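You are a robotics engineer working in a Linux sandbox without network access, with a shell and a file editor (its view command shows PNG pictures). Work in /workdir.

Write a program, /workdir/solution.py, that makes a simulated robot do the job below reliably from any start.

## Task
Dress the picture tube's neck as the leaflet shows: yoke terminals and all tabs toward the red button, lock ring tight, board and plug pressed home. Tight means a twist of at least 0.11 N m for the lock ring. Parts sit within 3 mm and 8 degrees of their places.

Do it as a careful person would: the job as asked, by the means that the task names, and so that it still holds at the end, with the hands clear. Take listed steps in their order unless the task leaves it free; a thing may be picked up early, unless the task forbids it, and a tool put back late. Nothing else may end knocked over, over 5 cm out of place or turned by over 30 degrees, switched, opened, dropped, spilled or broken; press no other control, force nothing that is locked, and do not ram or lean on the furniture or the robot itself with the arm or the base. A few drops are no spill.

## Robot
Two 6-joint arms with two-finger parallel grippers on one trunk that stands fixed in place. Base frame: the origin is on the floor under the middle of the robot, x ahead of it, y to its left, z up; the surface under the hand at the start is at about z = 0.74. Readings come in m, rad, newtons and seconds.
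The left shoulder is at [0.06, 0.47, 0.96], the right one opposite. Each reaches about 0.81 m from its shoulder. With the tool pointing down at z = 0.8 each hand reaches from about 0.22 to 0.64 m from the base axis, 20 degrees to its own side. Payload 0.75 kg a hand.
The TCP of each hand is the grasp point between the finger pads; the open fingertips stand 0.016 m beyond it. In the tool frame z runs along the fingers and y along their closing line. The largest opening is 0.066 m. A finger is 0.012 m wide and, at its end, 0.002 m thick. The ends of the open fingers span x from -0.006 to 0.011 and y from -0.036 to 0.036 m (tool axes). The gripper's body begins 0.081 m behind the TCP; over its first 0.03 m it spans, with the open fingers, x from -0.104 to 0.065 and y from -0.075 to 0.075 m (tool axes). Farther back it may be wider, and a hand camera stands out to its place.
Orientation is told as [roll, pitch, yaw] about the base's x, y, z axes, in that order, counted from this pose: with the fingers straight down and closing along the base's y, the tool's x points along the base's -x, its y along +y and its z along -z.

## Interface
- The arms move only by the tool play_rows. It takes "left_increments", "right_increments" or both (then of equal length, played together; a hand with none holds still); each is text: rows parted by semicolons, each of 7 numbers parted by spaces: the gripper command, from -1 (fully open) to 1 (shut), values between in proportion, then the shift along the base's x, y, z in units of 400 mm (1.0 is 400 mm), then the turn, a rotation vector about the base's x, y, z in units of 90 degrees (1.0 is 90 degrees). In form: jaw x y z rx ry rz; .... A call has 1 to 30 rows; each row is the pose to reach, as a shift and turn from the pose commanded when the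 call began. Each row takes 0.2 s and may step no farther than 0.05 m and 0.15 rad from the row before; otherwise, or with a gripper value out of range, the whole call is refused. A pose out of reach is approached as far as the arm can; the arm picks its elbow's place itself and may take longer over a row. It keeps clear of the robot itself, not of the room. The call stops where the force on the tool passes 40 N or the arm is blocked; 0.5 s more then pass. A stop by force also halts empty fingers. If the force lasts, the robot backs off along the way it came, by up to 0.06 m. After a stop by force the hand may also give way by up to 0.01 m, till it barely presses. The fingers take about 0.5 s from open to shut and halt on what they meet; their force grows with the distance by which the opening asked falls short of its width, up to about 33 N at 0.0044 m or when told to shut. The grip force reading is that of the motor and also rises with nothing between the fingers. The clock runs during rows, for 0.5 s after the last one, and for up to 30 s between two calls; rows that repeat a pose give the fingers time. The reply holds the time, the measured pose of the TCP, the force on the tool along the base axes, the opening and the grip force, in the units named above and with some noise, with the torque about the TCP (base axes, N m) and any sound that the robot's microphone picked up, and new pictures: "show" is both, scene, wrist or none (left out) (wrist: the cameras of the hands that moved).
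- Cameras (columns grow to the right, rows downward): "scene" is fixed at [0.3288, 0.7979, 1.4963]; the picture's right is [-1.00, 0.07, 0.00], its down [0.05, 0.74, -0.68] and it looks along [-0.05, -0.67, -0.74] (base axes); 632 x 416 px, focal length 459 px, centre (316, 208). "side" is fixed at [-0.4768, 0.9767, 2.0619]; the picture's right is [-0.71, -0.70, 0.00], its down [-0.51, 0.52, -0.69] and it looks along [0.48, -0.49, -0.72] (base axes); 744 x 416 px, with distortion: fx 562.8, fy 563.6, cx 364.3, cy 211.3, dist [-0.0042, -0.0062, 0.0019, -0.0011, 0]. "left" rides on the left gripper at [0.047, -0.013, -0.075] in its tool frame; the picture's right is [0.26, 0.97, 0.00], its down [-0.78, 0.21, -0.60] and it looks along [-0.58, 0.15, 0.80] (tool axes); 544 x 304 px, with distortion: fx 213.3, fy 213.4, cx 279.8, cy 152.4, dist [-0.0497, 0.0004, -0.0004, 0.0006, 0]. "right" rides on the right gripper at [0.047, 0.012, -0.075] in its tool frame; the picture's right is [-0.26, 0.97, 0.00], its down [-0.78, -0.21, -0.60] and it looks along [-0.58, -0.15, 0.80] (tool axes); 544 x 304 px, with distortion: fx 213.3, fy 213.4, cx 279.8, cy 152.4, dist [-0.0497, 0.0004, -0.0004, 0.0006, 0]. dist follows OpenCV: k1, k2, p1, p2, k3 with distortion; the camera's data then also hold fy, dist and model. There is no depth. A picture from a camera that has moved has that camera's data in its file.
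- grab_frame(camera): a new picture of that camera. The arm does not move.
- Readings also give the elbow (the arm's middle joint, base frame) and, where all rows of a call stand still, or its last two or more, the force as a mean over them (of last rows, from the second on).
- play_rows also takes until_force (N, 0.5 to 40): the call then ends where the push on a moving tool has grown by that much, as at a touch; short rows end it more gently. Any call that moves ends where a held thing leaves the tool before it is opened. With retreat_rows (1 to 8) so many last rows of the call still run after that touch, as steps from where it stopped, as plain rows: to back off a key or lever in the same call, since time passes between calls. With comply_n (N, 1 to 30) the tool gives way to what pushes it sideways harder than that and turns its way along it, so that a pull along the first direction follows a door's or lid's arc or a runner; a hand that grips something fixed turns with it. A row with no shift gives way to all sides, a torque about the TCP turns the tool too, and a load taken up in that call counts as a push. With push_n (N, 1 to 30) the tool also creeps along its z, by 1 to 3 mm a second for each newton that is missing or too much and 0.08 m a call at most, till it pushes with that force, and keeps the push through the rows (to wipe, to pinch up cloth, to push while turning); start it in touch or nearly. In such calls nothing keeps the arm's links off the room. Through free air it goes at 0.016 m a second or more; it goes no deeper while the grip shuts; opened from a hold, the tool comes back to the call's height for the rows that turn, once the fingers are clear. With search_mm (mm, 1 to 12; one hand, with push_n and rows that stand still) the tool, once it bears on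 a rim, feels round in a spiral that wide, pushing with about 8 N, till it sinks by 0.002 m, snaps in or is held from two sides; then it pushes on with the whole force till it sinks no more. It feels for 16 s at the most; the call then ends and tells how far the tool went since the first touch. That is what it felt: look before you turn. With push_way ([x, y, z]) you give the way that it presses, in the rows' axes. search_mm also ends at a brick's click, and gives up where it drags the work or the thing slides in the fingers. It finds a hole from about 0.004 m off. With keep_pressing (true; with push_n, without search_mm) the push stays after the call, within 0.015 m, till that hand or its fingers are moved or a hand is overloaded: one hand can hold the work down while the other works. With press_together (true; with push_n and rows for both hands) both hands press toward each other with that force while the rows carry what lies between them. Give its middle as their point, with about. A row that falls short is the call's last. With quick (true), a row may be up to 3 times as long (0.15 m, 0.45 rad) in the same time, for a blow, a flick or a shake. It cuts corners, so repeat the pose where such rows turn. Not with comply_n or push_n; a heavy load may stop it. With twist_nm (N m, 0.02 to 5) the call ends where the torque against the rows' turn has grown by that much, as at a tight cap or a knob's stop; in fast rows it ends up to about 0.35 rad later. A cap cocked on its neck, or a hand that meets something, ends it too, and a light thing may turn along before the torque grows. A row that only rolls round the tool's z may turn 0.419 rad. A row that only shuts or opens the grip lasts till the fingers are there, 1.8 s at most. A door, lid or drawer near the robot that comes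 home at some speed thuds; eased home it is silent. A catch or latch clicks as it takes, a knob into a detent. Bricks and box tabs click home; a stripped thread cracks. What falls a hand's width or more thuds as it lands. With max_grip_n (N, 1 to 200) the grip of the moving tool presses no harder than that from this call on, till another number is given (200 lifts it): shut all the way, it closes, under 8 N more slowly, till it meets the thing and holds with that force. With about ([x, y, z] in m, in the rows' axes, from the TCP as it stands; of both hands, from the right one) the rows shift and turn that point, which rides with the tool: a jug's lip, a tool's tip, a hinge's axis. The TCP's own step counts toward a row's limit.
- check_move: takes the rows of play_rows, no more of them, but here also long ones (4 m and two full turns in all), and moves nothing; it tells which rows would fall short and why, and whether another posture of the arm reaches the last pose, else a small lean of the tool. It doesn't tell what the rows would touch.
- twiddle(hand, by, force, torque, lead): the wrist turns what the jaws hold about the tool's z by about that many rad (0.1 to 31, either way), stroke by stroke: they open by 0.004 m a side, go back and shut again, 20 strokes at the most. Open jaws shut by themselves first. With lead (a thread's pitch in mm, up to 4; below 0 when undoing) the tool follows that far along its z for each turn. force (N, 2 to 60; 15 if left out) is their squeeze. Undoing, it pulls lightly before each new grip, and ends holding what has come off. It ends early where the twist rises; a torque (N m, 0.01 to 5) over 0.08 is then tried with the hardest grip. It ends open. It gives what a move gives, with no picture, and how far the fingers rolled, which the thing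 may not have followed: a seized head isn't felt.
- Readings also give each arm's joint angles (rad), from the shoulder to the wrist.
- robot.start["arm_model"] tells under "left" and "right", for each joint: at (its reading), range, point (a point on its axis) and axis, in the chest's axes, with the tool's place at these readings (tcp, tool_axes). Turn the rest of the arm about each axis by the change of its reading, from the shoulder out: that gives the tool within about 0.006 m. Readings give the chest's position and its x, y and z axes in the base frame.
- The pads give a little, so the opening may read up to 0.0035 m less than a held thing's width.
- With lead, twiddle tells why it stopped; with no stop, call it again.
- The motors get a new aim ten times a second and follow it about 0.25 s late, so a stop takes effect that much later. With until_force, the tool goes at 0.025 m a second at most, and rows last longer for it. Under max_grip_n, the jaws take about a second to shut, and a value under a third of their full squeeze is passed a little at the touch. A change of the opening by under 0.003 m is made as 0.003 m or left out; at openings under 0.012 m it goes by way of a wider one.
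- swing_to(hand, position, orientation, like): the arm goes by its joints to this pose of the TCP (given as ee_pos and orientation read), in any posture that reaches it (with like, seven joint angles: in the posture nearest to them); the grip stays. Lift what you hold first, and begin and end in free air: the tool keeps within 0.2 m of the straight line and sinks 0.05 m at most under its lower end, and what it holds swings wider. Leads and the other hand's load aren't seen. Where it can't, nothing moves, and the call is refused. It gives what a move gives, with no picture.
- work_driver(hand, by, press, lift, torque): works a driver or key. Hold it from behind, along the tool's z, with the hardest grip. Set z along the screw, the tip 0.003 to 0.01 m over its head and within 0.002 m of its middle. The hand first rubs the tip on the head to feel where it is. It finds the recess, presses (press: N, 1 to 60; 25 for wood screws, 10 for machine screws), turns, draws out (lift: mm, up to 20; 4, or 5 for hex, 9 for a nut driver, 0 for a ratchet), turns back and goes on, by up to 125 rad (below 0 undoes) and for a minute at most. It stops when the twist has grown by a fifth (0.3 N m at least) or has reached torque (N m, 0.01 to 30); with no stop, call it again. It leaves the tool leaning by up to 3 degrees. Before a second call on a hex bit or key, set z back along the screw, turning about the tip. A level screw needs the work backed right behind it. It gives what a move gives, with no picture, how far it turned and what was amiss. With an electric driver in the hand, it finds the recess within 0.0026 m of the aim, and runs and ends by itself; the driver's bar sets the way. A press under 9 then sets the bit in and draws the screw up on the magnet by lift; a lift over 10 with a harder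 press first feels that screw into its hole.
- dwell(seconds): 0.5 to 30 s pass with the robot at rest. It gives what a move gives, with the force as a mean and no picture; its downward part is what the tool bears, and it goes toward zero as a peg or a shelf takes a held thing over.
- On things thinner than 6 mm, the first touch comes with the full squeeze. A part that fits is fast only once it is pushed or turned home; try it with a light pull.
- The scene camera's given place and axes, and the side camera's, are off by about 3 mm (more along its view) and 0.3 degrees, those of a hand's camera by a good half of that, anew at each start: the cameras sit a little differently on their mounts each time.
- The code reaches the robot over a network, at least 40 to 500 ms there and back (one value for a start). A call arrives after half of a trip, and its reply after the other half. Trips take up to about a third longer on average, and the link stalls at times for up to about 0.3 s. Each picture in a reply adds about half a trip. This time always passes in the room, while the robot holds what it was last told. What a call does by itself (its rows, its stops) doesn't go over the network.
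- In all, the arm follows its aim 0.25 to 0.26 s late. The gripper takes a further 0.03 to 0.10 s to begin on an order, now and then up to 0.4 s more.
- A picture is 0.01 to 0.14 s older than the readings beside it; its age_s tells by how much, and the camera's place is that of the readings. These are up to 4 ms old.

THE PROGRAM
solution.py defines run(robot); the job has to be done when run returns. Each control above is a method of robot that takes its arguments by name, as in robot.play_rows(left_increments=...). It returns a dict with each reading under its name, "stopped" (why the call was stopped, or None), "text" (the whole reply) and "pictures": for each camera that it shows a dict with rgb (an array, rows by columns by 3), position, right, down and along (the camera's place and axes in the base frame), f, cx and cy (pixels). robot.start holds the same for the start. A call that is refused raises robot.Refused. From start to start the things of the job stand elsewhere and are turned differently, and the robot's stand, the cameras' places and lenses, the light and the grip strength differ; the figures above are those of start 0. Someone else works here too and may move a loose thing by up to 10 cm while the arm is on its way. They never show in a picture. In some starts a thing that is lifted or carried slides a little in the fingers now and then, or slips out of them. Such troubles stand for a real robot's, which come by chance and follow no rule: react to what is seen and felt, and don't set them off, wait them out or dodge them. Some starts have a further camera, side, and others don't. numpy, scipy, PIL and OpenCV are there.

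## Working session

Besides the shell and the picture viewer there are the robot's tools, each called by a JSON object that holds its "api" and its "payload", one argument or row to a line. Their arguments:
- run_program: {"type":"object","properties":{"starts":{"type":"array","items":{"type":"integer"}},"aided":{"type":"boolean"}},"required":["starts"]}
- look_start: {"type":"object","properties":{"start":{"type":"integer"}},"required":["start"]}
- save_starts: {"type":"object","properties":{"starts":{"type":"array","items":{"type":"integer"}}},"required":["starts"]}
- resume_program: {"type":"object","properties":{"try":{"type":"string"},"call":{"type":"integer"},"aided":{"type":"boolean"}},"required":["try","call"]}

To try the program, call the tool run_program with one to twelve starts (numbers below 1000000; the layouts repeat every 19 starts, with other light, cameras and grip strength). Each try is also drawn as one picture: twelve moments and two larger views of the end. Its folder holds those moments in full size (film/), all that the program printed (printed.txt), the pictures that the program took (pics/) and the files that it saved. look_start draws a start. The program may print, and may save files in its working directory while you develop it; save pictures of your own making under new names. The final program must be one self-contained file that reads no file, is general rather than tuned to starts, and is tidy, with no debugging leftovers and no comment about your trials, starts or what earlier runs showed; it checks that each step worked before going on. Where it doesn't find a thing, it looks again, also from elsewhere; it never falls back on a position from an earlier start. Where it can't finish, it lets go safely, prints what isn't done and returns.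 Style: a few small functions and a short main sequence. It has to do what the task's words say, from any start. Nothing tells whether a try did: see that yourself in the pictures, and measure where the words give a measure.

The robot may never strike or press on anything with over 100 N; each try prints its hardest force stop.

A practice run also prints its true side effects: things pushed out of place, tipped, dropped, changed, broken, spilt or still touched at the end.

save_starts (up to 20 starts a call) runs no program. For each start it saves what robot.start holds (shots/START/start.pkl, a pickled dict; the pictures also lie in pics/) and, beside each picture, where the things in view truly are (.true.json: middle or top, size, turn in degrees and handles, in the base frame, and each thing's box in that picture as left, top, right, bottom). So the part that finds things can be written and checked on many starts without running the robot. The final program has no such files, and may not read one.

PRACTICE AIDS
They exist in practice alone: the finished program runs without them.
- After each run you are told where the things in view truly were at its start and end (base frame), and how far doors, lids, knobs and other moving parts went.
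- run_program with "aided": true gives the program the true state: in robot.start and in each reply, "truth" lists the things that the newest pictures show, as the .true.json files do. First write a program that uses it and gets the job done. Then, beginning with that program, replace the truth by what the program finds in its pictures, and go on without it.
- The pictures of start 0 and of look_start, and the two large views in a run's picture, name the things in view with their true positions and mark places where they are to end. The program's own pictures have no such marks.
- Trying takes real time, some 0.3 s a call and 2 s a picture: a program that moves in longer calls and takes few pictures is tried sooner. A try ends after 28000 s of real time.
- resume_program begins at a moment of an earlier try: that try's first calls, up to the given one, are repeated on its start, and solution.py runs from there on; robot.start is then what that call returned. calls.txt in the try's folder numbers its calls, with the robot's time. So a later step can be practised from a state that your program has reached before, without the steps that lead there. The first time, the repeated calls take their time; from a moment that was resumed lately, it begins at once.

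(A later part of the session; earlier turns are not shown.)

```bash
cd /workdir; cat src/10_geom.py src/20_arm.py
```

```text
import contextlib
import functools
import itertools
from dataclasses import dataclass, field, replace

import cv2
import numpy as np
from scipy import ndimage
from scipy.spatial import ConvexHull
from scipy.spatial.transform import Rotation

MM = 0.001
DEG = np.pi / 180
X, Y, Z = np.eye(3)
SKEW = np.array([np.cross(np.eye(3), axis).ravel() for axis in (X, Y, Z)])
inverse = np.linalg.inv


class Trouble(Exception):
    """A step did not work out."""


class Lost(Exception):
    """A thing is not to be found, so the job cannot go on."""


class BadGrip(Trouble):
    """The held part has to be laid down and taken anew."""


# ---------------------------------------------------------------- geometry
# Poses are 4 x 4 matrices. Most helpers also take whole stacks of their arguments.

def length(vector):
    return np.sqrt(np.square(vector).sum(-1))


def unit(vector):
    return vector / (length(vector)[..., None] + 1e-12)


def wrap(angle, period=2 * np.pi):
    return (angle + period / 2) % period - period / 2


def ramp(value, zero, one):
    return np.clip((value - zero) / (one - zero), 0, 1)


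def rot(vector):
    """Rotation matrix of a rotation vector."""
    vector = np.asarray(vector, float)
    angle = length(vector)[..., None, None] + 1e-12
    skew = (vector @ SKEW).reshape(*vector.shape, 3) / angle
    return np.eye(3) + np.sin(angle) * skew + (1 - np.cos(angle)) * skew @ skew


def turn(axis, angle):
    return rot(np.multiply.outer(angle, axis))


def frame(origin=(0, 0, 0), axes=np.eye(3)):
    pose = np.zeros(np.broadcast_shapes(np.shape(origin)[:-1], np.shape(axes)[:-2]) + (4, 4))
    pose[..., :3, :3], pose[..., :3, 3], pose[..., 3, 3] = axes, origin, 1
    return pose


def spot(pose):
    return pose[..., :3, 3]


def upright(origin, yaw=0.0):
    return frame(origin, turn(Z, yaw))


def apply(pose, points):
    return points @ np.swapaxes(pose[..., :3, :3], -1, -2) + spot(pose)[..., None, :]


def shifted(pose, shift):
    return frame(spot(pose) + shift, pose[..., :3, :3])


def nudge(change):
    """The pose given by six numbers: a shift and a rotation vector."""
    return frame(change[..., :3], rot(change[..., 3:6]))


def offset(a, b):
    """The six numbers that lead from pose a to pose b, in a's axes."""
    step = inverse(a) @ b
    turned = Rotation.from_matrix(step[..., :3, :3].reshape(-1, 3, 3)).as_rotvec()
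    return np.concatenate([spot(step), turned.reshape(spot(step).shape)], -1)


def gap(a, b):
    """Distance and angle between two poses."""
    step = offset(a, b)
    return length(step[..., :3]), length(step[..., 3:])


def heading(pose):
    return np.arctan2(pose[..., 1, 0], pose[..., 0, 0])


def angle_between(a, b):
    return np.arccos(np.clip((a * b).sum(-1), -1, 1))


def slant(pose):
    """Angle between a pose's z axis and the vertical."""
    return angle_between(pose[..., :3, 2], Z)


def hand_axes(yaw, lean=0.0):
    """Tool axes with the fingers down, then leant so that they point along the yaw."""
    return turn(Z, yaw) @ turn(Y, np.pi - lean)


def linearise(function, count):
    """Value and derivatives at zero of a function of count numbers."""
    values = function(np.eye(count + 1, count, -1) * 1e-5)
    return values[0], np.moveaxis(values[1:] - values[0], 0, -1) / 1e-5


# ---------------------------------------------------------------- the arms

JOINTS = [0, 1, 3, 4, 5, 6]
OPEN = 0.066
FINGERTIP = np.array([3, 0, 16]) * MM
# Spread of the reading errors: joint zeros, sag of three joints, base shift, camera mount.
ERROR_SPREAD = np.array([12, 15, 15, 40, 50, 40, 8, 6, 3, 12, 12, 12, 1.5, 1.5, 1.5, 3, 3, 3]) * MM
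# Torque (N m) on each joint from the upper arm, the forearm and the hand when they stick out level.
GRAVITY = np.array([[0, 6.9, 0, 0, 0, 0], [0, 4.1, 4.1, 0, 0, 0], [0, 0.8, 0.8, 0, 0.8, 0]])
COMPLIANCE = 0.0027  # rad for each N m
FRICTION = np.array([4, 2, 2, 2.3, 2.5, 6.5]) * MM
NEGLIGIBLE = np.array([0.8, 0.8, 1, 1.5, 1.5, 4]) * MM


def camera_pose(picture):
    axes = np.column_stack([picture["right"], picture["down"], picture["along"]])
    return frame(picture["position"], Rotation.from_matrix(axes).as_matrix())


class Kinematics:
    """Where one arm is at given joint readings, allowing for the errors of those readings."""

    def __init__(self, start, name):
        model = start["arm_model"][name]
        points = np.array(model["point"])[JOINTS]
        upper = points[2] - points[1]
        self.name, self.side = name, np.sign(model["axis"][0][2])
        self.shoulder = points[1] + start["chest position"]
        self.upper, self.fore, self.hand = length(np.array([upper, points[4] - points[2], model["tcp"] - points[4]]))
        self.crank = np.arctan2(upper @ turn(Z, self.side * model["at"][0])[:, 0], upper[2]) - model["at"][1]
        self.limits = np.array(model["range"])[JOINTS].T
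        self.errors = np.zeros(len(ERROR_SPREAD))
        tool = self.forward(np.array(start[name + "_joint angles"])[JOINTS])
        self.mount = inverse(tool) @ camera_pose(start["pictures"][name])

    def links(self, q):
        """Elbow, wrist and tool axes at joint angles q."""
        q = np.moveaxis(q, -1, 0)
        swivel = turn(Z, self.side * q[0])
        elbow = self.shoulder + self.upper * (swivel @ turn(Y, q[1] + self.crank))[..., 2]
        forearm = swivel @ turn(Y, q[1] + q[2])
        axes = forearm @ turn(Z, self.side * q[3]) @ turn(Y, q[4]) @ turn(Z, self.side * q[5])
        return elbow, elbow + self.fore * forearm[..., 2], axes

    def forward(self, q):
        _, wrist, axes = self.links(q)
        return frame(wrist + self.hand * axes[..., 2], axes)

    def backward(self, pose, roll):
        """Joint angles for a tool pose, with the elbow up and the forearm's roll nearest to the given one."""
        w = np.moveaxis(spot(pose) - self.hand * pose[..., :3, 2] - self.shoulder, -1, 0)
        cosine = (np.square(w).sum(0) - self.upper ** 2 - self.fore ** 2) / (2 * self.upper * self.fore)
        bend, bearing = np.arccos(np.clip(cosine, -1, 1)), np.arctan2(w[1], w[0])
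        rise = np.arctan2(np.hypot(w[0], w[1]), w[2]) - np.arctan2(self.fore * np.sin(bend), self.upper + self.fore * cosine)
        m = turn(Y, -rise - bend) @ turn(Z, -bearing) @ pose[..., :3, :3]
        flip = np.where(np.cos(self.side * np.arctan2(m[..., 1, 2], m[..., 0, 2]) - roll) < 0, -1, 1)
        return np.stack([self.side * bearing, rise - self.crank, bend + self.crank,
                         self.side * np.arctan2(flip * m[..., 1, 2], flip * m[..., 0, 2]),
                         flip * np.arccos(np.clip(m[..., 2, 2], -1, 1)),
                         self.side * np.arctan2(flip * m[..., 2, 1], -flip * m[..., 2, 0])], -1)

    def levers(self, q):
        """How far the upper arm, the forearm and the hand stick out, as shares of their lengths."""
        return np.sin(q @ np.array([[0, 0, 0], [1, 1, 1], [0, 1, 1], [0, 0, 0], [0, 0, 1], [0, 0, 0]]) + self.crank * X)

    def offsets(self, q, errors):
        return errors[..., :6] + (errors[..., 6:9] * self.levers(q)) @ np.eye(6)[[1, 2, 4]]

    def tool_at(self, q, errors=None):
        """Where the tool truly is when the joints read q."""
        errors = self.errors if errors is None else errors
        return shifted(self.forward(q + self.offsets(q, errors)), errors[..., 9:12])

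    def camera_at(self, q, errors=None):
        errors = self.errors if errors is None else errors
        return self.tool_at(q, errors) @ self.mount @ nudge(errors[..., 12:])

    def joints_for(self, pose, roll=0.0):
        """The readings at which the tool is truly at the pose."""
        q = self.backward(shifted(pose, -self.errors[9:12]), roll)
        return q - self.offsets(q - self.errors[:6], self.errors)

    def room(self, q):
        """How far (rad) joint angles are from their limits and from a stretched or folded elbow."""
        limits = np.minimum(q - self.limits[0], self.limits[1] - q).min(-1)
        return np.minimum(limits, np.minimum((q[..., 2] - self.crank - 0.16) / 2, 2.85 - q[..., 2]))


class Arm(Kinematics):
    """One arm in motion. It aims past its goal by the sag and the friction of its joints, and learns both."""

    def __init__(self, robot, name):
        super().__init__(robot.start, name)
        self.robot, self.jaw, self.snapped = robot, -1.0, False
        self.read(robot.start)
        self.aim, self.looks, self.tints = self.q, [], []
        self.lag, self.friction = np.zeros(6), FRICTION.copy()
        self.held, self.grip = None, frame()

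    @property
    def pose(self):
        return self.tool_at(self.q)

    @property
    def eye(self):
        """The camera's pose in the tool frame."""
        return self.mount @ nudge(self.errors[12:])

    def read(self, reply):
        self.reply = reply
        self.q = np.array(reply[self.name + "_joint angles"])[JOINTS]
        self.width = reply[self.name + "_gripper_width"]
        self.snapped |= any(word in (reply.get("heard") or "") for word in ("snap", "click"))
        return not reply["stopped"]

    def aims(self, q, way):
        """What to command so that joints which move this way (1, -1, or 0 at rest) come to q."""
        load = self.levers(q) @ GRAVITY
        return q + self.lag - COMPLIANCE * load + way * (self.friction + COMPLIANCE / 2 * abs(load))

    def pressing(self, q, newtons):
        """What to command so that the fingertips at q press straight down on what is under them."""
        levers = -linearise(lambda step: spot(self.forward(q + step) @ frame(FINGERTIP * Z))[:, 2], 6)[1]
        return self.aims(q, np.clip(levers / 0.05, -1, 1)) + COMPLIANCE * newtons * levers

    def play(self, aims, **options):
        distance, angle = gap(*self.forward(np.array([self.aim, aims[0]])))
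        lead_in = np.linspace(self.aim, aims[0], 2 + int(max(distance / 0.045, angle / 0.145)))
        start, poses = self.forward(self.aim), self.forward(np.array([*lead_in[1:-1], *aims]))
        turns = Rotation.from_matrix(poses[:, :3, :3] @ start[:3, :3].T).as_rotvec()
        rows = np.column_stack([np.full(len(poses), self.jaw), (spot(poses) - spot(start)) / 0.4, turns / (np.pi / 2)])
        text = ";".join(" ".join(f"{value:.6f}" for value in row) for row in rows)
        try:
            done = self.read(self.robot.play_rows(**{self.name + "_increments": text}, **options))
        except self.robot.Refused as refusal:
            raise Trouble(f"a move of the {self.name} arm was refused: {refusal}") from None
        self.aim = aims[-1] if done else self.aims(self.q, 0)
        return done

    def swing(self, q):
        """Go by the joints, through free air. Where that is refused, as with a load and much roll, go row by row."""
        aim = self.aims(q, np.sign(q - self.q) * (abs(q - self.q) > 0.02))
        pose = self.forward(aim)
        angles = Rotation.from_matrix(pose[:3, :3] @ hand_axes(0).T).as_euler("xyz")
        try:
            reply = self.robot.swing_to(hand=self.name, position=spot(pose).tolist(), orientation=angles.tolist(),
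                                        like=np.insert(aim, 2, 0).tolist())
        except self.robot.Refused:
            path = np.linspace(self.q, q, 3 + int(abs(q - self.q).sum() / 0.07))[1:]
            return all(self.follow(part) for part in np.array_split(path, 1 + len(path) // 26))
        self.aim = aim
        return self.read(reply)

    def near(self, goal):
        """The joint readings for a pose close by."""
        return self.q + wrap(self.joints_for(goal, self.q[3]) - self.q)

    def line(self, goal, step):
        """Joint readings along the straight way to a pose."""
        change = offset(self.pose, goal)
        count = min(int(max(length(change[:3]) / step, length(change[3:]) / 0.05)) + 1, 26)
        path = self.joints_for(self.pose @ nudge(np.linspace(change / count, change, count)), self.q[3])
        path += np.round((self.q - path[0]) / (2 * np.pi)) * 2 * np.pi
        if self.room(path).min() < -0.04 or abs(np.diff(path, axis=0, prepend=[self.q])).max() > 0.5:
            raise Trouble(f"the {self.name} arm cannot go straight on from here")
        return path

    def go(self, goal, step=10 * MM, **options):
        """Go straight to a pose."""
        return self.follow(self.line(goal, step), **options)

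    def follow(self, path, free=True, **options):
        """Go by way of these joint readings. In free air the joints are then eased, so that they do not creep on."""
        last, way, aims = self.q, np.zeros(6), []
        for q in path:
            moved = abs(q - last) > NEGLIGIBLE
            way, last = np.where(moved, np.sign(q - last), way), np.where(moved, q, last)
            aims.append(self.aims(last, way))
        if not self.play(aims + aims[-1:] * 2 + [self.aims(last, 0)] * free, **options):
            return False
        if free:
            short = np.clip(last - self.q, -12 * MM, 12 * MM) * abs(way)
            self.lag += 0.5 * short
            self.friction = np.clip(self.friction + 0.15 * short * way, FRICTION - 2 * MM, FRICTION + 5 * MM)
        return True

    def settle(self, goal, within=0.7 * MM):
        """Go to a pose and correct till the readings agree with it, but do not push against what is in the way."""
        learnt, stalls = (self.lag.copy(), self.friction), 0
        for attempt in range(8):
            before, (distance, angle) = self.pose, gap(self.pose, goal)
            if max(distance, angle * 0.06) < within * (1 + attempt / 8):
                return
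            stalls += 2 * (not self.go(goal)) + (distance > 2.5 * MM and gap(before, self.pose)[0] < 0.25 * distance)
            if stalls > 1:
                self.lag, self.friction = learnt
                self.ease()
                break
        if gap(self.pose, goal)[0] > within + 3.5 * MM:
            raise Trouble(f"the {self.name} arm does not get to its place")

    def ease(self):
        """Stop pushing on whatever the hand touches."""
        self.play([self.aims(self.q, 0)] * 2)

    def circling(self, count, radius):
        """Changes of the wrist joints that take the fingers round in small circles, row by row."""
        rows, changes = np.arange(count), np.zeros((count, 6))
        size = radius / self.hand * np.minimum(np.minimum(rows + 1, count - 1 - rows) / 2, 1)
        changes[:, 3] = size * np.sin(rows * np.pi / 3) / np.sin(self.q[4])
        changes[:, 4] = size * np.cos(rows * np.pi / 3)
        return changes

    def wiggle(self, goal, radius):
        """Creep straight to a pose while the wrist goes round in small circles, so that a tight fit finds its way in."""
        for path in np.split(np.linspace(self.q, self.near(goal), 48), 2):
            self.follow(path + self.circling(len(path), radius))

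    def roll(self, angle):
        """Turn the last joint to this angle."""
        path = np.linspace(self.q, np.append(self.q[:5], angle), 2 + int(abs(angle - self.q[5]) / 0.13))[1:]
        for part in np.array_split(path, 1 + len(path) // 23):
            self.follow(part)

    def open_to(self, opening, newtons=200):
        self.jaw = float(np.clip(1 - 2 * opening / OPEN, -1, 1))
        self.play([self.aim] * 3, max_grip_n=newtons)

    def refine(self, given):
        """Sharpen the joint readings with a camera pose, which is free of their steps but has a bias of its own."""
        def tools(bias):
            true = frame(spot(cameras) + bias[:, None, :3], rot(bias[:, None, 3:6]) @ cameras[:, :3, :3])
            return true @ inverse(self.mount @ nudge(bias[:, None, 6:]))

        self.looks.append((self.forward(self.q), given))
        read, cameras = np.array(self.looks).swapaxes(0, 1)
        errors, slopes = linearise(lambda bias: offset(read, tools(bias)) * [5, 5, 5, 1, 1, 1], 12)
        bias = -np.linalg.lstsq(np.vstack([slopes.reshape(-1, 12), 0.7 * np.eye(6, 12)]),
                                np.append(errors, np.zeros(6)), rcond=None)[0]
        self.q = self.q + wrap(self.backward(tools(bias[None])[0, -1], self.q[3]) - self.q)
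        self.mount = self.mount @ nudge(bias[6:])

    def look(self):
        """A new picture from the hand's camera, with the fingers marked as hiding what is behind them."""
        picture = self.robot.grab_frame(camera=self.name)["pictures"][self.name]
        self.refine(camera_pose(picture))
        view = View(picture, self)
        view.hide([(shape, inverse(self.eye)) for shape in (fingers(self.width, 2), knuckles(self.width))])
        return view
```

```bash
cd /workdir; cat src/60_hold.py
```

```text
# ---------------------------------------------------------------- choosing how to hold things

@dataclass
class Grasp:
    """A tool pose in a part's frame, the part's width between the fingers, and how much it is disliked.
    The fingers may come in with a skew, and turn the part into line as they shut."""
    tool: np.ndarray
    width: float
    cost: float
    spare: float = 14 * MM
    skew: np.ndarray = field(default_factory=frame)

    @property
    def reach(self):
        return self.tool @ self.skew

    @property
    def opening(self):
        return min(self.width + self.spare, OPEN)


@dataclass
class Plan:
    """How to take a part: q holds the joint readings on the way in."""
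    cost: float
    mark: Mark = None
    arm: Arm = None
    grasp: Grasp = None
    q: np.ndarray = None


LEANS = np.arange(-48, 49, 8) * DEG
YAWS = np.arange(0, 360, 15) * DEG
ALL_ROUND = np.arange(-180, 180, 7.5) * DEG
FINGER_ENDS = FINGERTIP + np.array([[-5, 0, 0], [5, 0, 0]]) * MM
PADS = frame(FINGERTIP - 4 * MM * Z)
SKEWS = [PADS @ frame(0 * Z, turn(turn(Y, way) @ X, 20 * DEG)) @ inverse(PADS) for way in np.arange(8) * np.pi / 4]


def pinch(yaw, lean, lowest):
    """The tool pose that pinches round a part's axis, with the lowest corner of the fingertips at a height."""
    axes = hand_axes(yaw, lean)
    corner = FINGERTIP + 5 * MM * X * np.sign(lean)
    contact = FINGERTIP + 5 * MM * X * np.clip(lean / (40 * DEG), -1, 1)
    origin = -axes @ contact
    origin[2] = lowest - (axes @ corner)[2]
    return frame(origin, axes)


def reaching(level, yaw, lean, depth):
    """The tool pose whose fingertips reach so many millimetres past a level on a part's axis."""
    return frame(level * MM * Z, hand_axes(yaw, lean)) @ frame(depth * MM * Z - FINGERTIP)


@functools.cache
def grasps(name, lowest):
    """All the ways to hold a part; on a ring, the fingertips come down to lowest. Thin rings hold best on a flat."""
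    def cost(lean):
        return min((lean / (45 * DEG) - 0.2) ** 2, 2)

    sides = ((0, 20 * MM), (np.pi / 2, 12 * MM), (np.pi, 20 * MM), (-np.pi / 2, 12 * MM))
    if name == "plug":
        return [Grasp(reaching(level, yaw, lean, depth), width,
                      (4.5 - depth) ** 2 / 30 + (spare < 14) / 2 + (level > 8) / 2 + ramp(abs(lean), 50 * DEG, 120 * DEG),
                      spare * MM)
                for yaw, width in sides for lean in ALL_ROUND for depth in (-2, 2, 4.5)
                for level, spare in ((8, 14), (8, 7), (12, 6))]
    if name == "board":
        by_edges = [Grasp(reaching(14, yaw, lean, depth), 46 * MM, cost(lean) + (10 - depth) / 8)
                    for yaw, _ in sides for lean in ALL_ROUND for depth in (10, 5)]
        return by_edges + [Grasp(pinch(yaw, lean, 17 * MM), width, cost(lean) + 1.5) for yaw, width in sides for lean in LEANS]
    if name == "yoke":
        return [Grasp(reaching(74, yaw, lean, 8), 30 * MM, cost(lean)) for yaw in YAWS for lean in ALL_ROUND[abs(ALL_ROUND) < 2]]
    shape, ring = SHAPES[name], SHAPES[name].solids[0]
    corner, tips_only = 0.8 * (shape.height < 5 * MM), name == "cushion" and lowest > -2 * MM
    across = [Grasp(pinch(yaw, lean, lowest), 2 * ring.radius - MM, cost(lean) + corner * (i % 2) + tips_only * (3 + 5 * lean ** 2))
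              for i, yaw in enumerate(YAWS) for lean in LEANS if shape.period == ROUND or abs(np.sin(yaw)) < 0.88]
    by_wall = [Grasp(pinch(yaw, lean, lowest) @ frame(side * (ring.radius + ring.bore) / 2 * Y), ring.radius - ring.bore, cost(lean))
               for yaw in YAWS for lean in LEANS for side in (-1, 1) if name == "cushion"]
    return across + by_wall


def grasps_at(bench, name, pose, askew):
    """The same for a part at a pose: the fingers may reach past a ring on a rest, but not one on the neck."""
    if name == "lock ring":
        lowest = 3 * MM
    elif name not in ON_RESTS:
        lowest = 0
    elif bench.on_neck(pose):
        lowest = 0.8 * MM
    else:
        on_rest = pose[2, 3] > MAT + 5 * MM and slant(pose) < (6 if name == "cushion" else 25) * DEG
        lowest = -5 * MM if on_rest else -0.5 * MM
    options = grasps(name, lowest)
    if askew:
        options = options + [replace(grasp, cost=grasp.cost + 1, skew=skew)
                             for grasp in options if grasp.spare > 10 * MM for skew in SKEWS]
    tools = pose @ np.array([grasp.reach for grasp in options])
    apart = np.multiply.outer([grasp.opening / 2 for grasp in options], [Y, Y, -Y, -Y])
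    ends = apply(tools, np.tile(FINGER_ENDS, (2, 1)) + apart)
    room = headroom(bench, ends.reshape(-1, 3)).reshape(-1, 4).min(1)
    if name == "plug":
        room = np.minimum(room, ends[..., 2].mean(1) - bottom(SHAPES[name], pose)) - 4.2 * MM
    return list(itertools.compress(options, (room > -3 * MM) & (bottom(HAND, tools) > LEVELS.min())))


def firm(name, tool):
    """Whether a part held like this can be fitted. A finger in the cushion's bore is in the neck's way,
    and the plug pivots unless the fingers reach past its axis."""
    if name == "cushion":
        return abs(inverse(tool)[1, 3]) < 10 * MM
    across = np.cross(tool[:3, 1], Z)
    return name != "plug" or (apply(tool, FINGER_ENDS) @ across * np.copysign(1, tool[:3, 2] @ across)).max() > 0.8 * MM


def through(arm, *stops):
    """Costs and joint readings for going by way of these tool poses."""
    last = arm.joints_for(stops[-1])
    q = np.stack([arm.joints_for(stop, last[..., 3]) for stop in stops[:-1]] + [last], -2)
    steady = abs(np.diff(q, axis=-2)).max((-1, -2)) < 0.6
    return np.where(steady, awkwardness(arm, q).max(-1), np.inf), q


def ways(arm, tools, rise=None):
    """The same for coming to tool poses: straight down from rise above, or else along the fingers."""
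    back = -45 * MM * tools[..., :3, 2] if rise is None else np.multiply.outer(rise, Z)
    return through(arm, shifted(tools, back), shifted(tools, back / 2), tools)


def raised(arm, tools, rise):
    """Tool poses with the fingertips raised. They lean back as well, so that the wrist gets no farther from the shoulder."""
    tips = spot(tools @ frame(FINGERTIP))
    return frame(tips + rise * Z, rot(2 * rise * unit(np.cross(Z, arm.shoulder - tips)))) @ frame(-tips) @ tools


def twins(name):
    """The turns about its own axis after which a part is as it was. The board's ends differ."""
    period = 2 * np.pi if name == "board" else SHAPES[name].period or 15 * DEG
    return upright(0 * Z, np.arange(0, 2 * np.pi - 1e-6, period))


@dataclass
class Berths:
    """Poses where a part may be set down from rise above: a row of twins for each place, and a cost for the row."""
    name: str
    poses: np.ndarray
    costs: np.ndarray
    rise: np.ndarray = 40 * MM
    tries: int = 12
    final: bool = False  # whether these are the part's seat

    def choose(self, bench, arm, grasp, without, known=None):
        """Cost, pose and joint readings of the best berth for a part held in a certain way."""
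        def surcharge(index):
            key = (q[index][-1] / 0.01).round().tobytes()
            if key not in known:
                known[key] = tightness(bench, arm, q[index], grasp.width + 8 * MM, without, -1.5 * MM, 14 * MM)
            return known[key]

        if self.final and not firm(self.name, grasp.tool):
            return np.inf, None, None
        tries, known = (5 * self.tries, {}) if known is None else (self.tries, known)
        tools = self.poses @ grasp.tool
        lift = np.maximum(bottom(SHAPES[self.name], self.poses[:, :1]) - bottom(fingers(grasp.width), tools[:, :1]), 0) + 1.5 * MM
        costs, q = ways(arm, shifted(tools, np.multiply.outer(lift, Z)), np.maximum(self.rise - lift, 5 * MM))
        best, cost = cheapest(costs + self.costs[:, None], surcharge, tries)
        return (cost, None, None) if best is None else (cost, self.poses[best], q[best])


class Tippings:
    """Places where a part that cannot be laid down rightly is let go just over the job board, as nearly right as can be."""
    final = False

    def __init__(self, bench, name, mark=None):
        self.name, self.places = name, free_spots(bench, name, mark, 10, 2 * MM)

    def choose(self, bench, arm, grasp, without, known=None):
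        tools = frame(0 * Z, hand_axes(YAWS[::2], ALL_ROUND[abs(ALL_ROUND) < 1.6, None]))
        poses = tools @ inverse(grasp.tool)
        part = bottom(SHAPES[self.name], poses[:, 0])
        fall = np.maximum(part - np.minimum(bottom(HAND, tools[:, 0]) - 8 * MM, bottom(fingers(grasp.width), tools[:, 0])), 0)
        askew = slant(poses[:, 0] @ inverse(lying(self.name)))
        if self.name not in ("board", "yoke"):
            askew = abs(wrap(askew, np.pi))
        costs = (askew / (45 * DEG)) ** 2 + 4 * ramp(askew, 65 * DEG, 90 * DEG) + (fall / (20 * MM)) ** 2
        poses = shifted(poses, self.places[:, None, None] + np.multiply.outer(fall - part, Z)[:, None])
        berths = Berths(self.name, np.concatenate(poses), np.tile(costs, len(self.places)), tries=30)
        return berths.choose(bench, arm, grasp, without, known)


def best_grasp(bench, mark, pose, berths, onward, tries=600, askew=False):
    """The cheapest plan to take a part lying at a pose and bring it to a berth. onward remembers the second half."""
    def surcharge(index):
        arm, grasp = bench.arms[index[0]], options[index[1]]
        slack = clearance(bench, arm, q[index][-1], grasp.width, mark) - least
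        if slack < 0:
            return np.inf
        if (key := (arm.name, id(grasp.tool))) not in onward:
            onward[key] = berths.choose(bench, arm, grasp, mark, onward.setdefault(arm.name, {}))[0]
        if onward[key] == np.inf:
            return np.inf
        return onward[key] + ramp(slack, 2 * MM, 0) + tightness(bench, arm, q[index], grasp.opening, mark, least - MM / 2, 25 * MM)

    least = -0.15 * MM * bench.setbacks
    options = [grasp for grasp in grasps_at(bench, mark.name, pose, askew) if not berths.final or firm(mark.name, grasp.tool)]
    if not options:
        return Plan(np.inf)
    tools = pose @ np.array([grasp.reach for grasp in options])
    costs, q = map(np.array, zip(*(ways(arm, tools) for arm in bench.arms)))
    whim = np.random.default_rng(bench.setbacks).random(costs.shape) * min(0.3 * bench.setbacks, 1)
    best, cost = cheapest(costs + whim + [grasp.cost for grasp in options], surcharge, tries)
    return Plan(cost, mark, bench.arms[best[0]], options[best[1]], q[best]) if best else Plan(cost)


def free_spots(bench, name, mark, count=4, margin=14 * MM):
    """Some places on the job board with room for a part, near the middle of both arms' reach."""
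    grid = [spot(bench.tube.pose) + (x, y, 0) for x in np.arange(-0.16, 0.1, 0.02) for y in np.arange(-0.32, 0.33, 0.02)]
    places = []
    for place in sorted(grid, key=lambda place: length(place[:2] - (0.36, 0))):
        if len(places) < count and all(length(place - other) > 55 * MM for other in places):
            places += [place] * int(bench.room_at(place, mark) > SHAPES[name].radius + margin)
    return np.reshape(places, (-1, 3))


def free_places(bench, name, mark=None):
    """Berths where a part could lie out of the way: on an empty rest, or else on the job board."""
    parts = [other.middle for other in bench.loose if other is not mark]
    rests = [spot(pose) for shape, pose in bench.fixtures
             if shape is REST and name in ON_RESTS and all(length(spot(pose) - part) > 60 * MM for part in parts)]
    places = [*sorted(rests, key=lambda place: abs(place[1]))[:4], *free_spots(bench, name, mark)]
    yaws = heading(bench.tube.pose) + np.arange(0, 2 * np.pi - 1e-6 if SHAPES[name].period else 1e-6, 30 * DEG)
    poses = np.array([upright(place, yaw) @ lying(name) for place in places for yaw in yaws]).reshape(-1, 1, 4, 4)
    return Berths(name, poses @ twins(name), 1.0 * (name in ON_RESTS) * (poses[:, 0, 2, 3] < MAT + 5 * MM))


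def way_stations(bench, mark, seats):
    """The free places, each with the cost of taking the part up from there again and going on to its seat."""
    berths, onward = free_places(bench, mark.name, mark), {}
    tries = 100 if mark.shape.period else 600
    berths.costs += [best_grasp(bench, mark, pose, seats, onward, tries).cost for pose in berths.poses[:, 0]]
    return berths


# ---------------------------------------------------------------- taking hold of things

CUSHION_GRIP = 47 * MM  # squeezed further, it would no longer go over the neck
PUSH_FITS = ("board", "plug")
SLIP = np.array([1.5 * MM, 0.5 * MM, 1.5 * MM, 1.2 * DEG, 6 * DEG, 3 * DEG])
FLAT_SIDED = np.array([1, 1, 1, 0.5, 0.12, 0.3])  # such a part may slide in the fingers, but it hardly pivots
SLIPS = [np.array([x * MM, 0, z * MM, 0, tip * DEG, 0])
         for tips in ((0, -14, 14), (-28, 28, -45, 45)) for x, z in ((0, 0), (5, 0), (-5, 0), (0, 5), (0, -5)) for tip in tips]


def grip_seen(bench, view, spread, widths, slip=np.zeros(6)):
    """How well the held part is seen near where it would be after a slip, and its pose in the tool frame."""
    arm = view.arm
    spread = spread * (FLAT_SIDED if arm.held in PUSH_FITS else 1)
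    guess = inverse(arm.eye) @ PADS @ nudge(slip) @ inverse(PADS) @ arm.grip
    sighting = fit(view, HELD_SHAPES[arm.held], guess, spread, inverse(arm.grip) @ PADS, bench.scenery(view)[:-1], widths)
    return (sighting.share, arm.eye @ sighting.pose) if sighting else (0.0, arm.grip)


def find_grip(bench, view, fresh):
    """The same after any slip. Small slips are believed first, and a grip that was seen before stands if it can."""
    def merit(found):
        slide, pivot = gap(PADS, found[1] @ inverse(view.arm.grip) @ PADS)
        return found[0] - min(0.015 * slide / MM + 0.01 * pivot / DEG, 0.2) + 0.1 * (pivot < 1e-6)

    fits = [grip_seen(bench, view, SLIP, (5, 3, 2, 2))]
    if not fresh and view.arm.held not in PUSH_FITS:
        fits.append((grip_seen(bench, view, SLIP / 30, (2,))[0], view.arm.grip))
    for slip in SLIPS[1:]:
        if max(share for share, _ in fits) < 0.7 and not (slip[4] and view.arm.held in PUSH_FITS):
            fits.append(grip_seen(bench, view, SLIP, (5, 3, 2, 2), slip))
    share, grip = max(fits, key=merit)
    print("   grip", np.array([f[0] for f in fits[:6]]), len(fits), round(share, 2), offset(PADS, grip @ inverse(view.arm.grip) @ PADS) * [1e3, 1e3, 1e3, 57, 57, 57], view.arm.width)  # dev
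    return share, grip


def steadied(arm, grip):
    """A newly seen grip. The board and the plug show their distance so poorly that a change in it is not believed."""
    middle = frame(SHAPES[arm.held].level * Z)
    ray = unit((spot(arm.grip @ middle) - spot(arm.eye)) * [1, 0, 1])
    change = spot((grip - arm.grip) @ middle) @ ray
    return shifted(grip, -change * ray * (arm.held in PUSH_FITS))


def squeezing(arm):
    """Whether the hand holds the cushion across its width, which is too light a grip to show in the opening."""
    return arm.held == "cushion" and firm(arm.held, inverse(arm.grip))


def feel_for_cushion(arm, view):
    """Where the cushion is not plain to see in the fingers, shut them gently: with nothing between them they meet."""
    guess = inverse(arm.eye) @ arm.grip
    scores, _ = match(view, SHAPES["cushion"], guess[None], guess @ frame(6 * MM * Z), 10 * MM)
    print("   cushion", scores)  # dev
    if scores[0] < 0.3:
        arm.open_to(0, 5)
        if arm.width > 3 * MM:
            arm.open_to(CUSHION_GRIP)


def feel_grip(bench, arm, fresh=False):
    """Look how the part sits in the fingers, with nothing in front of it."""
    view = arm.look()
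    if fresh and squeezing(arm):
        feel_for_cushion(arm, view)
    if arm.width < 3 * MM:
        raise Trouble(f"the {arm.held} has slipped out of the fingers")
    if arm.held != "cushion":
        share, grip = find_grip(bench, view, fresh)
        if share < (0.27 if arm.held in PUSH_FITS else 0.45):
            raise BadGrip(f"the {arm.held} is not seen in the fingers")
        arm.grip = steadied(arm, grip)
    return bench.observe(view)


def moved(a, b):
    distance, angle = gap(a, b)
    return distance > 8 * MM or angle > 15 * DEG


def withdraw(bench, arm):
    """Raise the hand into free air, and what it holds clear of the neck."""
    points = apply(arm.pose, fingers(arm.width).points)
    if arm.held:
        points = np.vstack([points, apply(arm.pose @ arm.grip, SHAPES[arm.held].points)])
    close = length((points - bench.tube.middle)[:, :2]) < 36 * MM
    if close.any():
        rise = max(bench.top - points[close, 2].min(), 0) + 10 * MM
        goals = [shifted(arm.pose, rise * Z), shifted(arm.pose, (rise - 7 * MM) * Z), raised(arm, arm.pose, rise)]
    else:
        goals = [shifted(arm.pose, (up * Z - back * arm.pose[:3, 2]) * MM) for back, up in ((30, 15), (0, 30), (30, 0), (8, 8))]
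    for goal in goals:
        with contextlib.suppress(Trouble):
            return arm.go(goal, 6 * MM)


def take(bench, plan):
    """Pick a part up, after two close looks at it."""
    arm, mark, grasp, planned = plan.arm, plan.mark, plan.grasp, plan.mark.pose
    print(mark.name, arm.name, "cost %.2f lean %.0f" % (plan.cost, 180 - slant(grasp.tool) / DEG), grasp.tool[2, 0] < 0, plan.q[-1], "cpu %.0f" % time.process_time(), arm.reply["clock"])  # dev
    bench.last_seen = mark.middle
    arm.open_to(grasp.opening)
    travel(bench, arm, plan.q[0])
    mark.spread = LOOSE
    for back in (20 * MM, 0):
        view = glance(bench, arm)
        if mark not in bench.loose or not mark.seen_in(view) or moved(planned, mark.pose):
            raise Trouble(f"the {mark.name} is not where it was")
        if clearance(bench, arm, plan.q, grasp.opening, mark) < -4 * MM:
            raise Trouble(f"something has come in the way of the {mark.name}")
        print("   mark", offset(planned, mark.pose) * [1e3, 1e3, 1e3, 57, 57, 57], mark.spread is FLAT, round(mark.sightings[-1].share, 2))  # dev
        arm.settle(mark.pose @ grasp.reach @ frame(-back * Z))
    arm.grip = grasp.skew @ inverse(arm.pose) @ mark.pose
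    lightly = mark.name == "cushion" and firm(mark.name, grasp.tool)
    arm.open_to(CUSHION_GRIP if lightly else 0)
    print("   width", arm.width, grasp.width, arm.reply[arm.name + "_gripper_force"], offset(mark.pose @ grasp.reach, arm.pose) * [1e3, 1e3, 1e3, 57, 57, 57])  # dev
    if not lightly and abs(arm.width - grasp.width) > 4 * MM:
        arm.open_to(grasp.opening)
        raise Trouble(f"the fingers did not close on the {mark.name}")
    bench.loose.remove(mark)
    aside = (inverse(grasp.tool) - arm.grip) @ frame(mark.shape.level * Z)
    arm.held, arm.grip = mark.name, shifted(arm.grip, aside[1, 3] * Y)
    withdraw(bench, arm)
    feel_grip(bench, arm, True)


def carry_to(bench, arm, berths):
    """Bring the held part over the berth that suits its grip best, and tell which that is."""
    _, pose, q = berths.choose(bench, arm, Grasp(inverse(arm.grip), arm.width, 0), arm.held)
    if pose is None:
        raise BadGrip(f"the {arm.held} cannot be set down as it is held")
    travel(bench, arm, q[0])
    return pose


def overhang(arm):
    """How far the fingertips stand out below the held part."""
    return -bottom(fingers(arm.width), inverse(arm.grip))


def let_go(arm):
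    arm.open_to(min(arm.width + 10 * MM, OPEN))
    arm.held = None


def put_down(bench, arm, berths):
    """Lay the held part down on the job board or on a rest."""
    name, pose = arm.held, carry_to(bench, arm, berths)
    glance(bench, arm)
    goal = pose @ inverse(arm.grip)
    goal[2, 3] += max(0.7 * MM, MAT + MM - bottom(fingers(arm.width), goal))
    with contextlib.suppress(Trouble):  # a part that sits askew in the fingers touches down early
        arm.settle(shifted(goal, 5 * MM * Z), MM)
        arm.go(goal, 2 * MM)
    let_go(arm)
    mark = bench.add(bench.loose, name, pose, LOOSE)
    withdraw(bench, arm)
    examine(bench, mark)


def lay_aside(bench, arm):
    """Lay the held part down at a free place, flat if that can be done."""
    mind_tall(bench)
    try:
        put_down(bench, arm, free_places(bench, arm.held))
    except BadGrip:
        put_down(bench, arm, Tippings(bench, arm.held))
```

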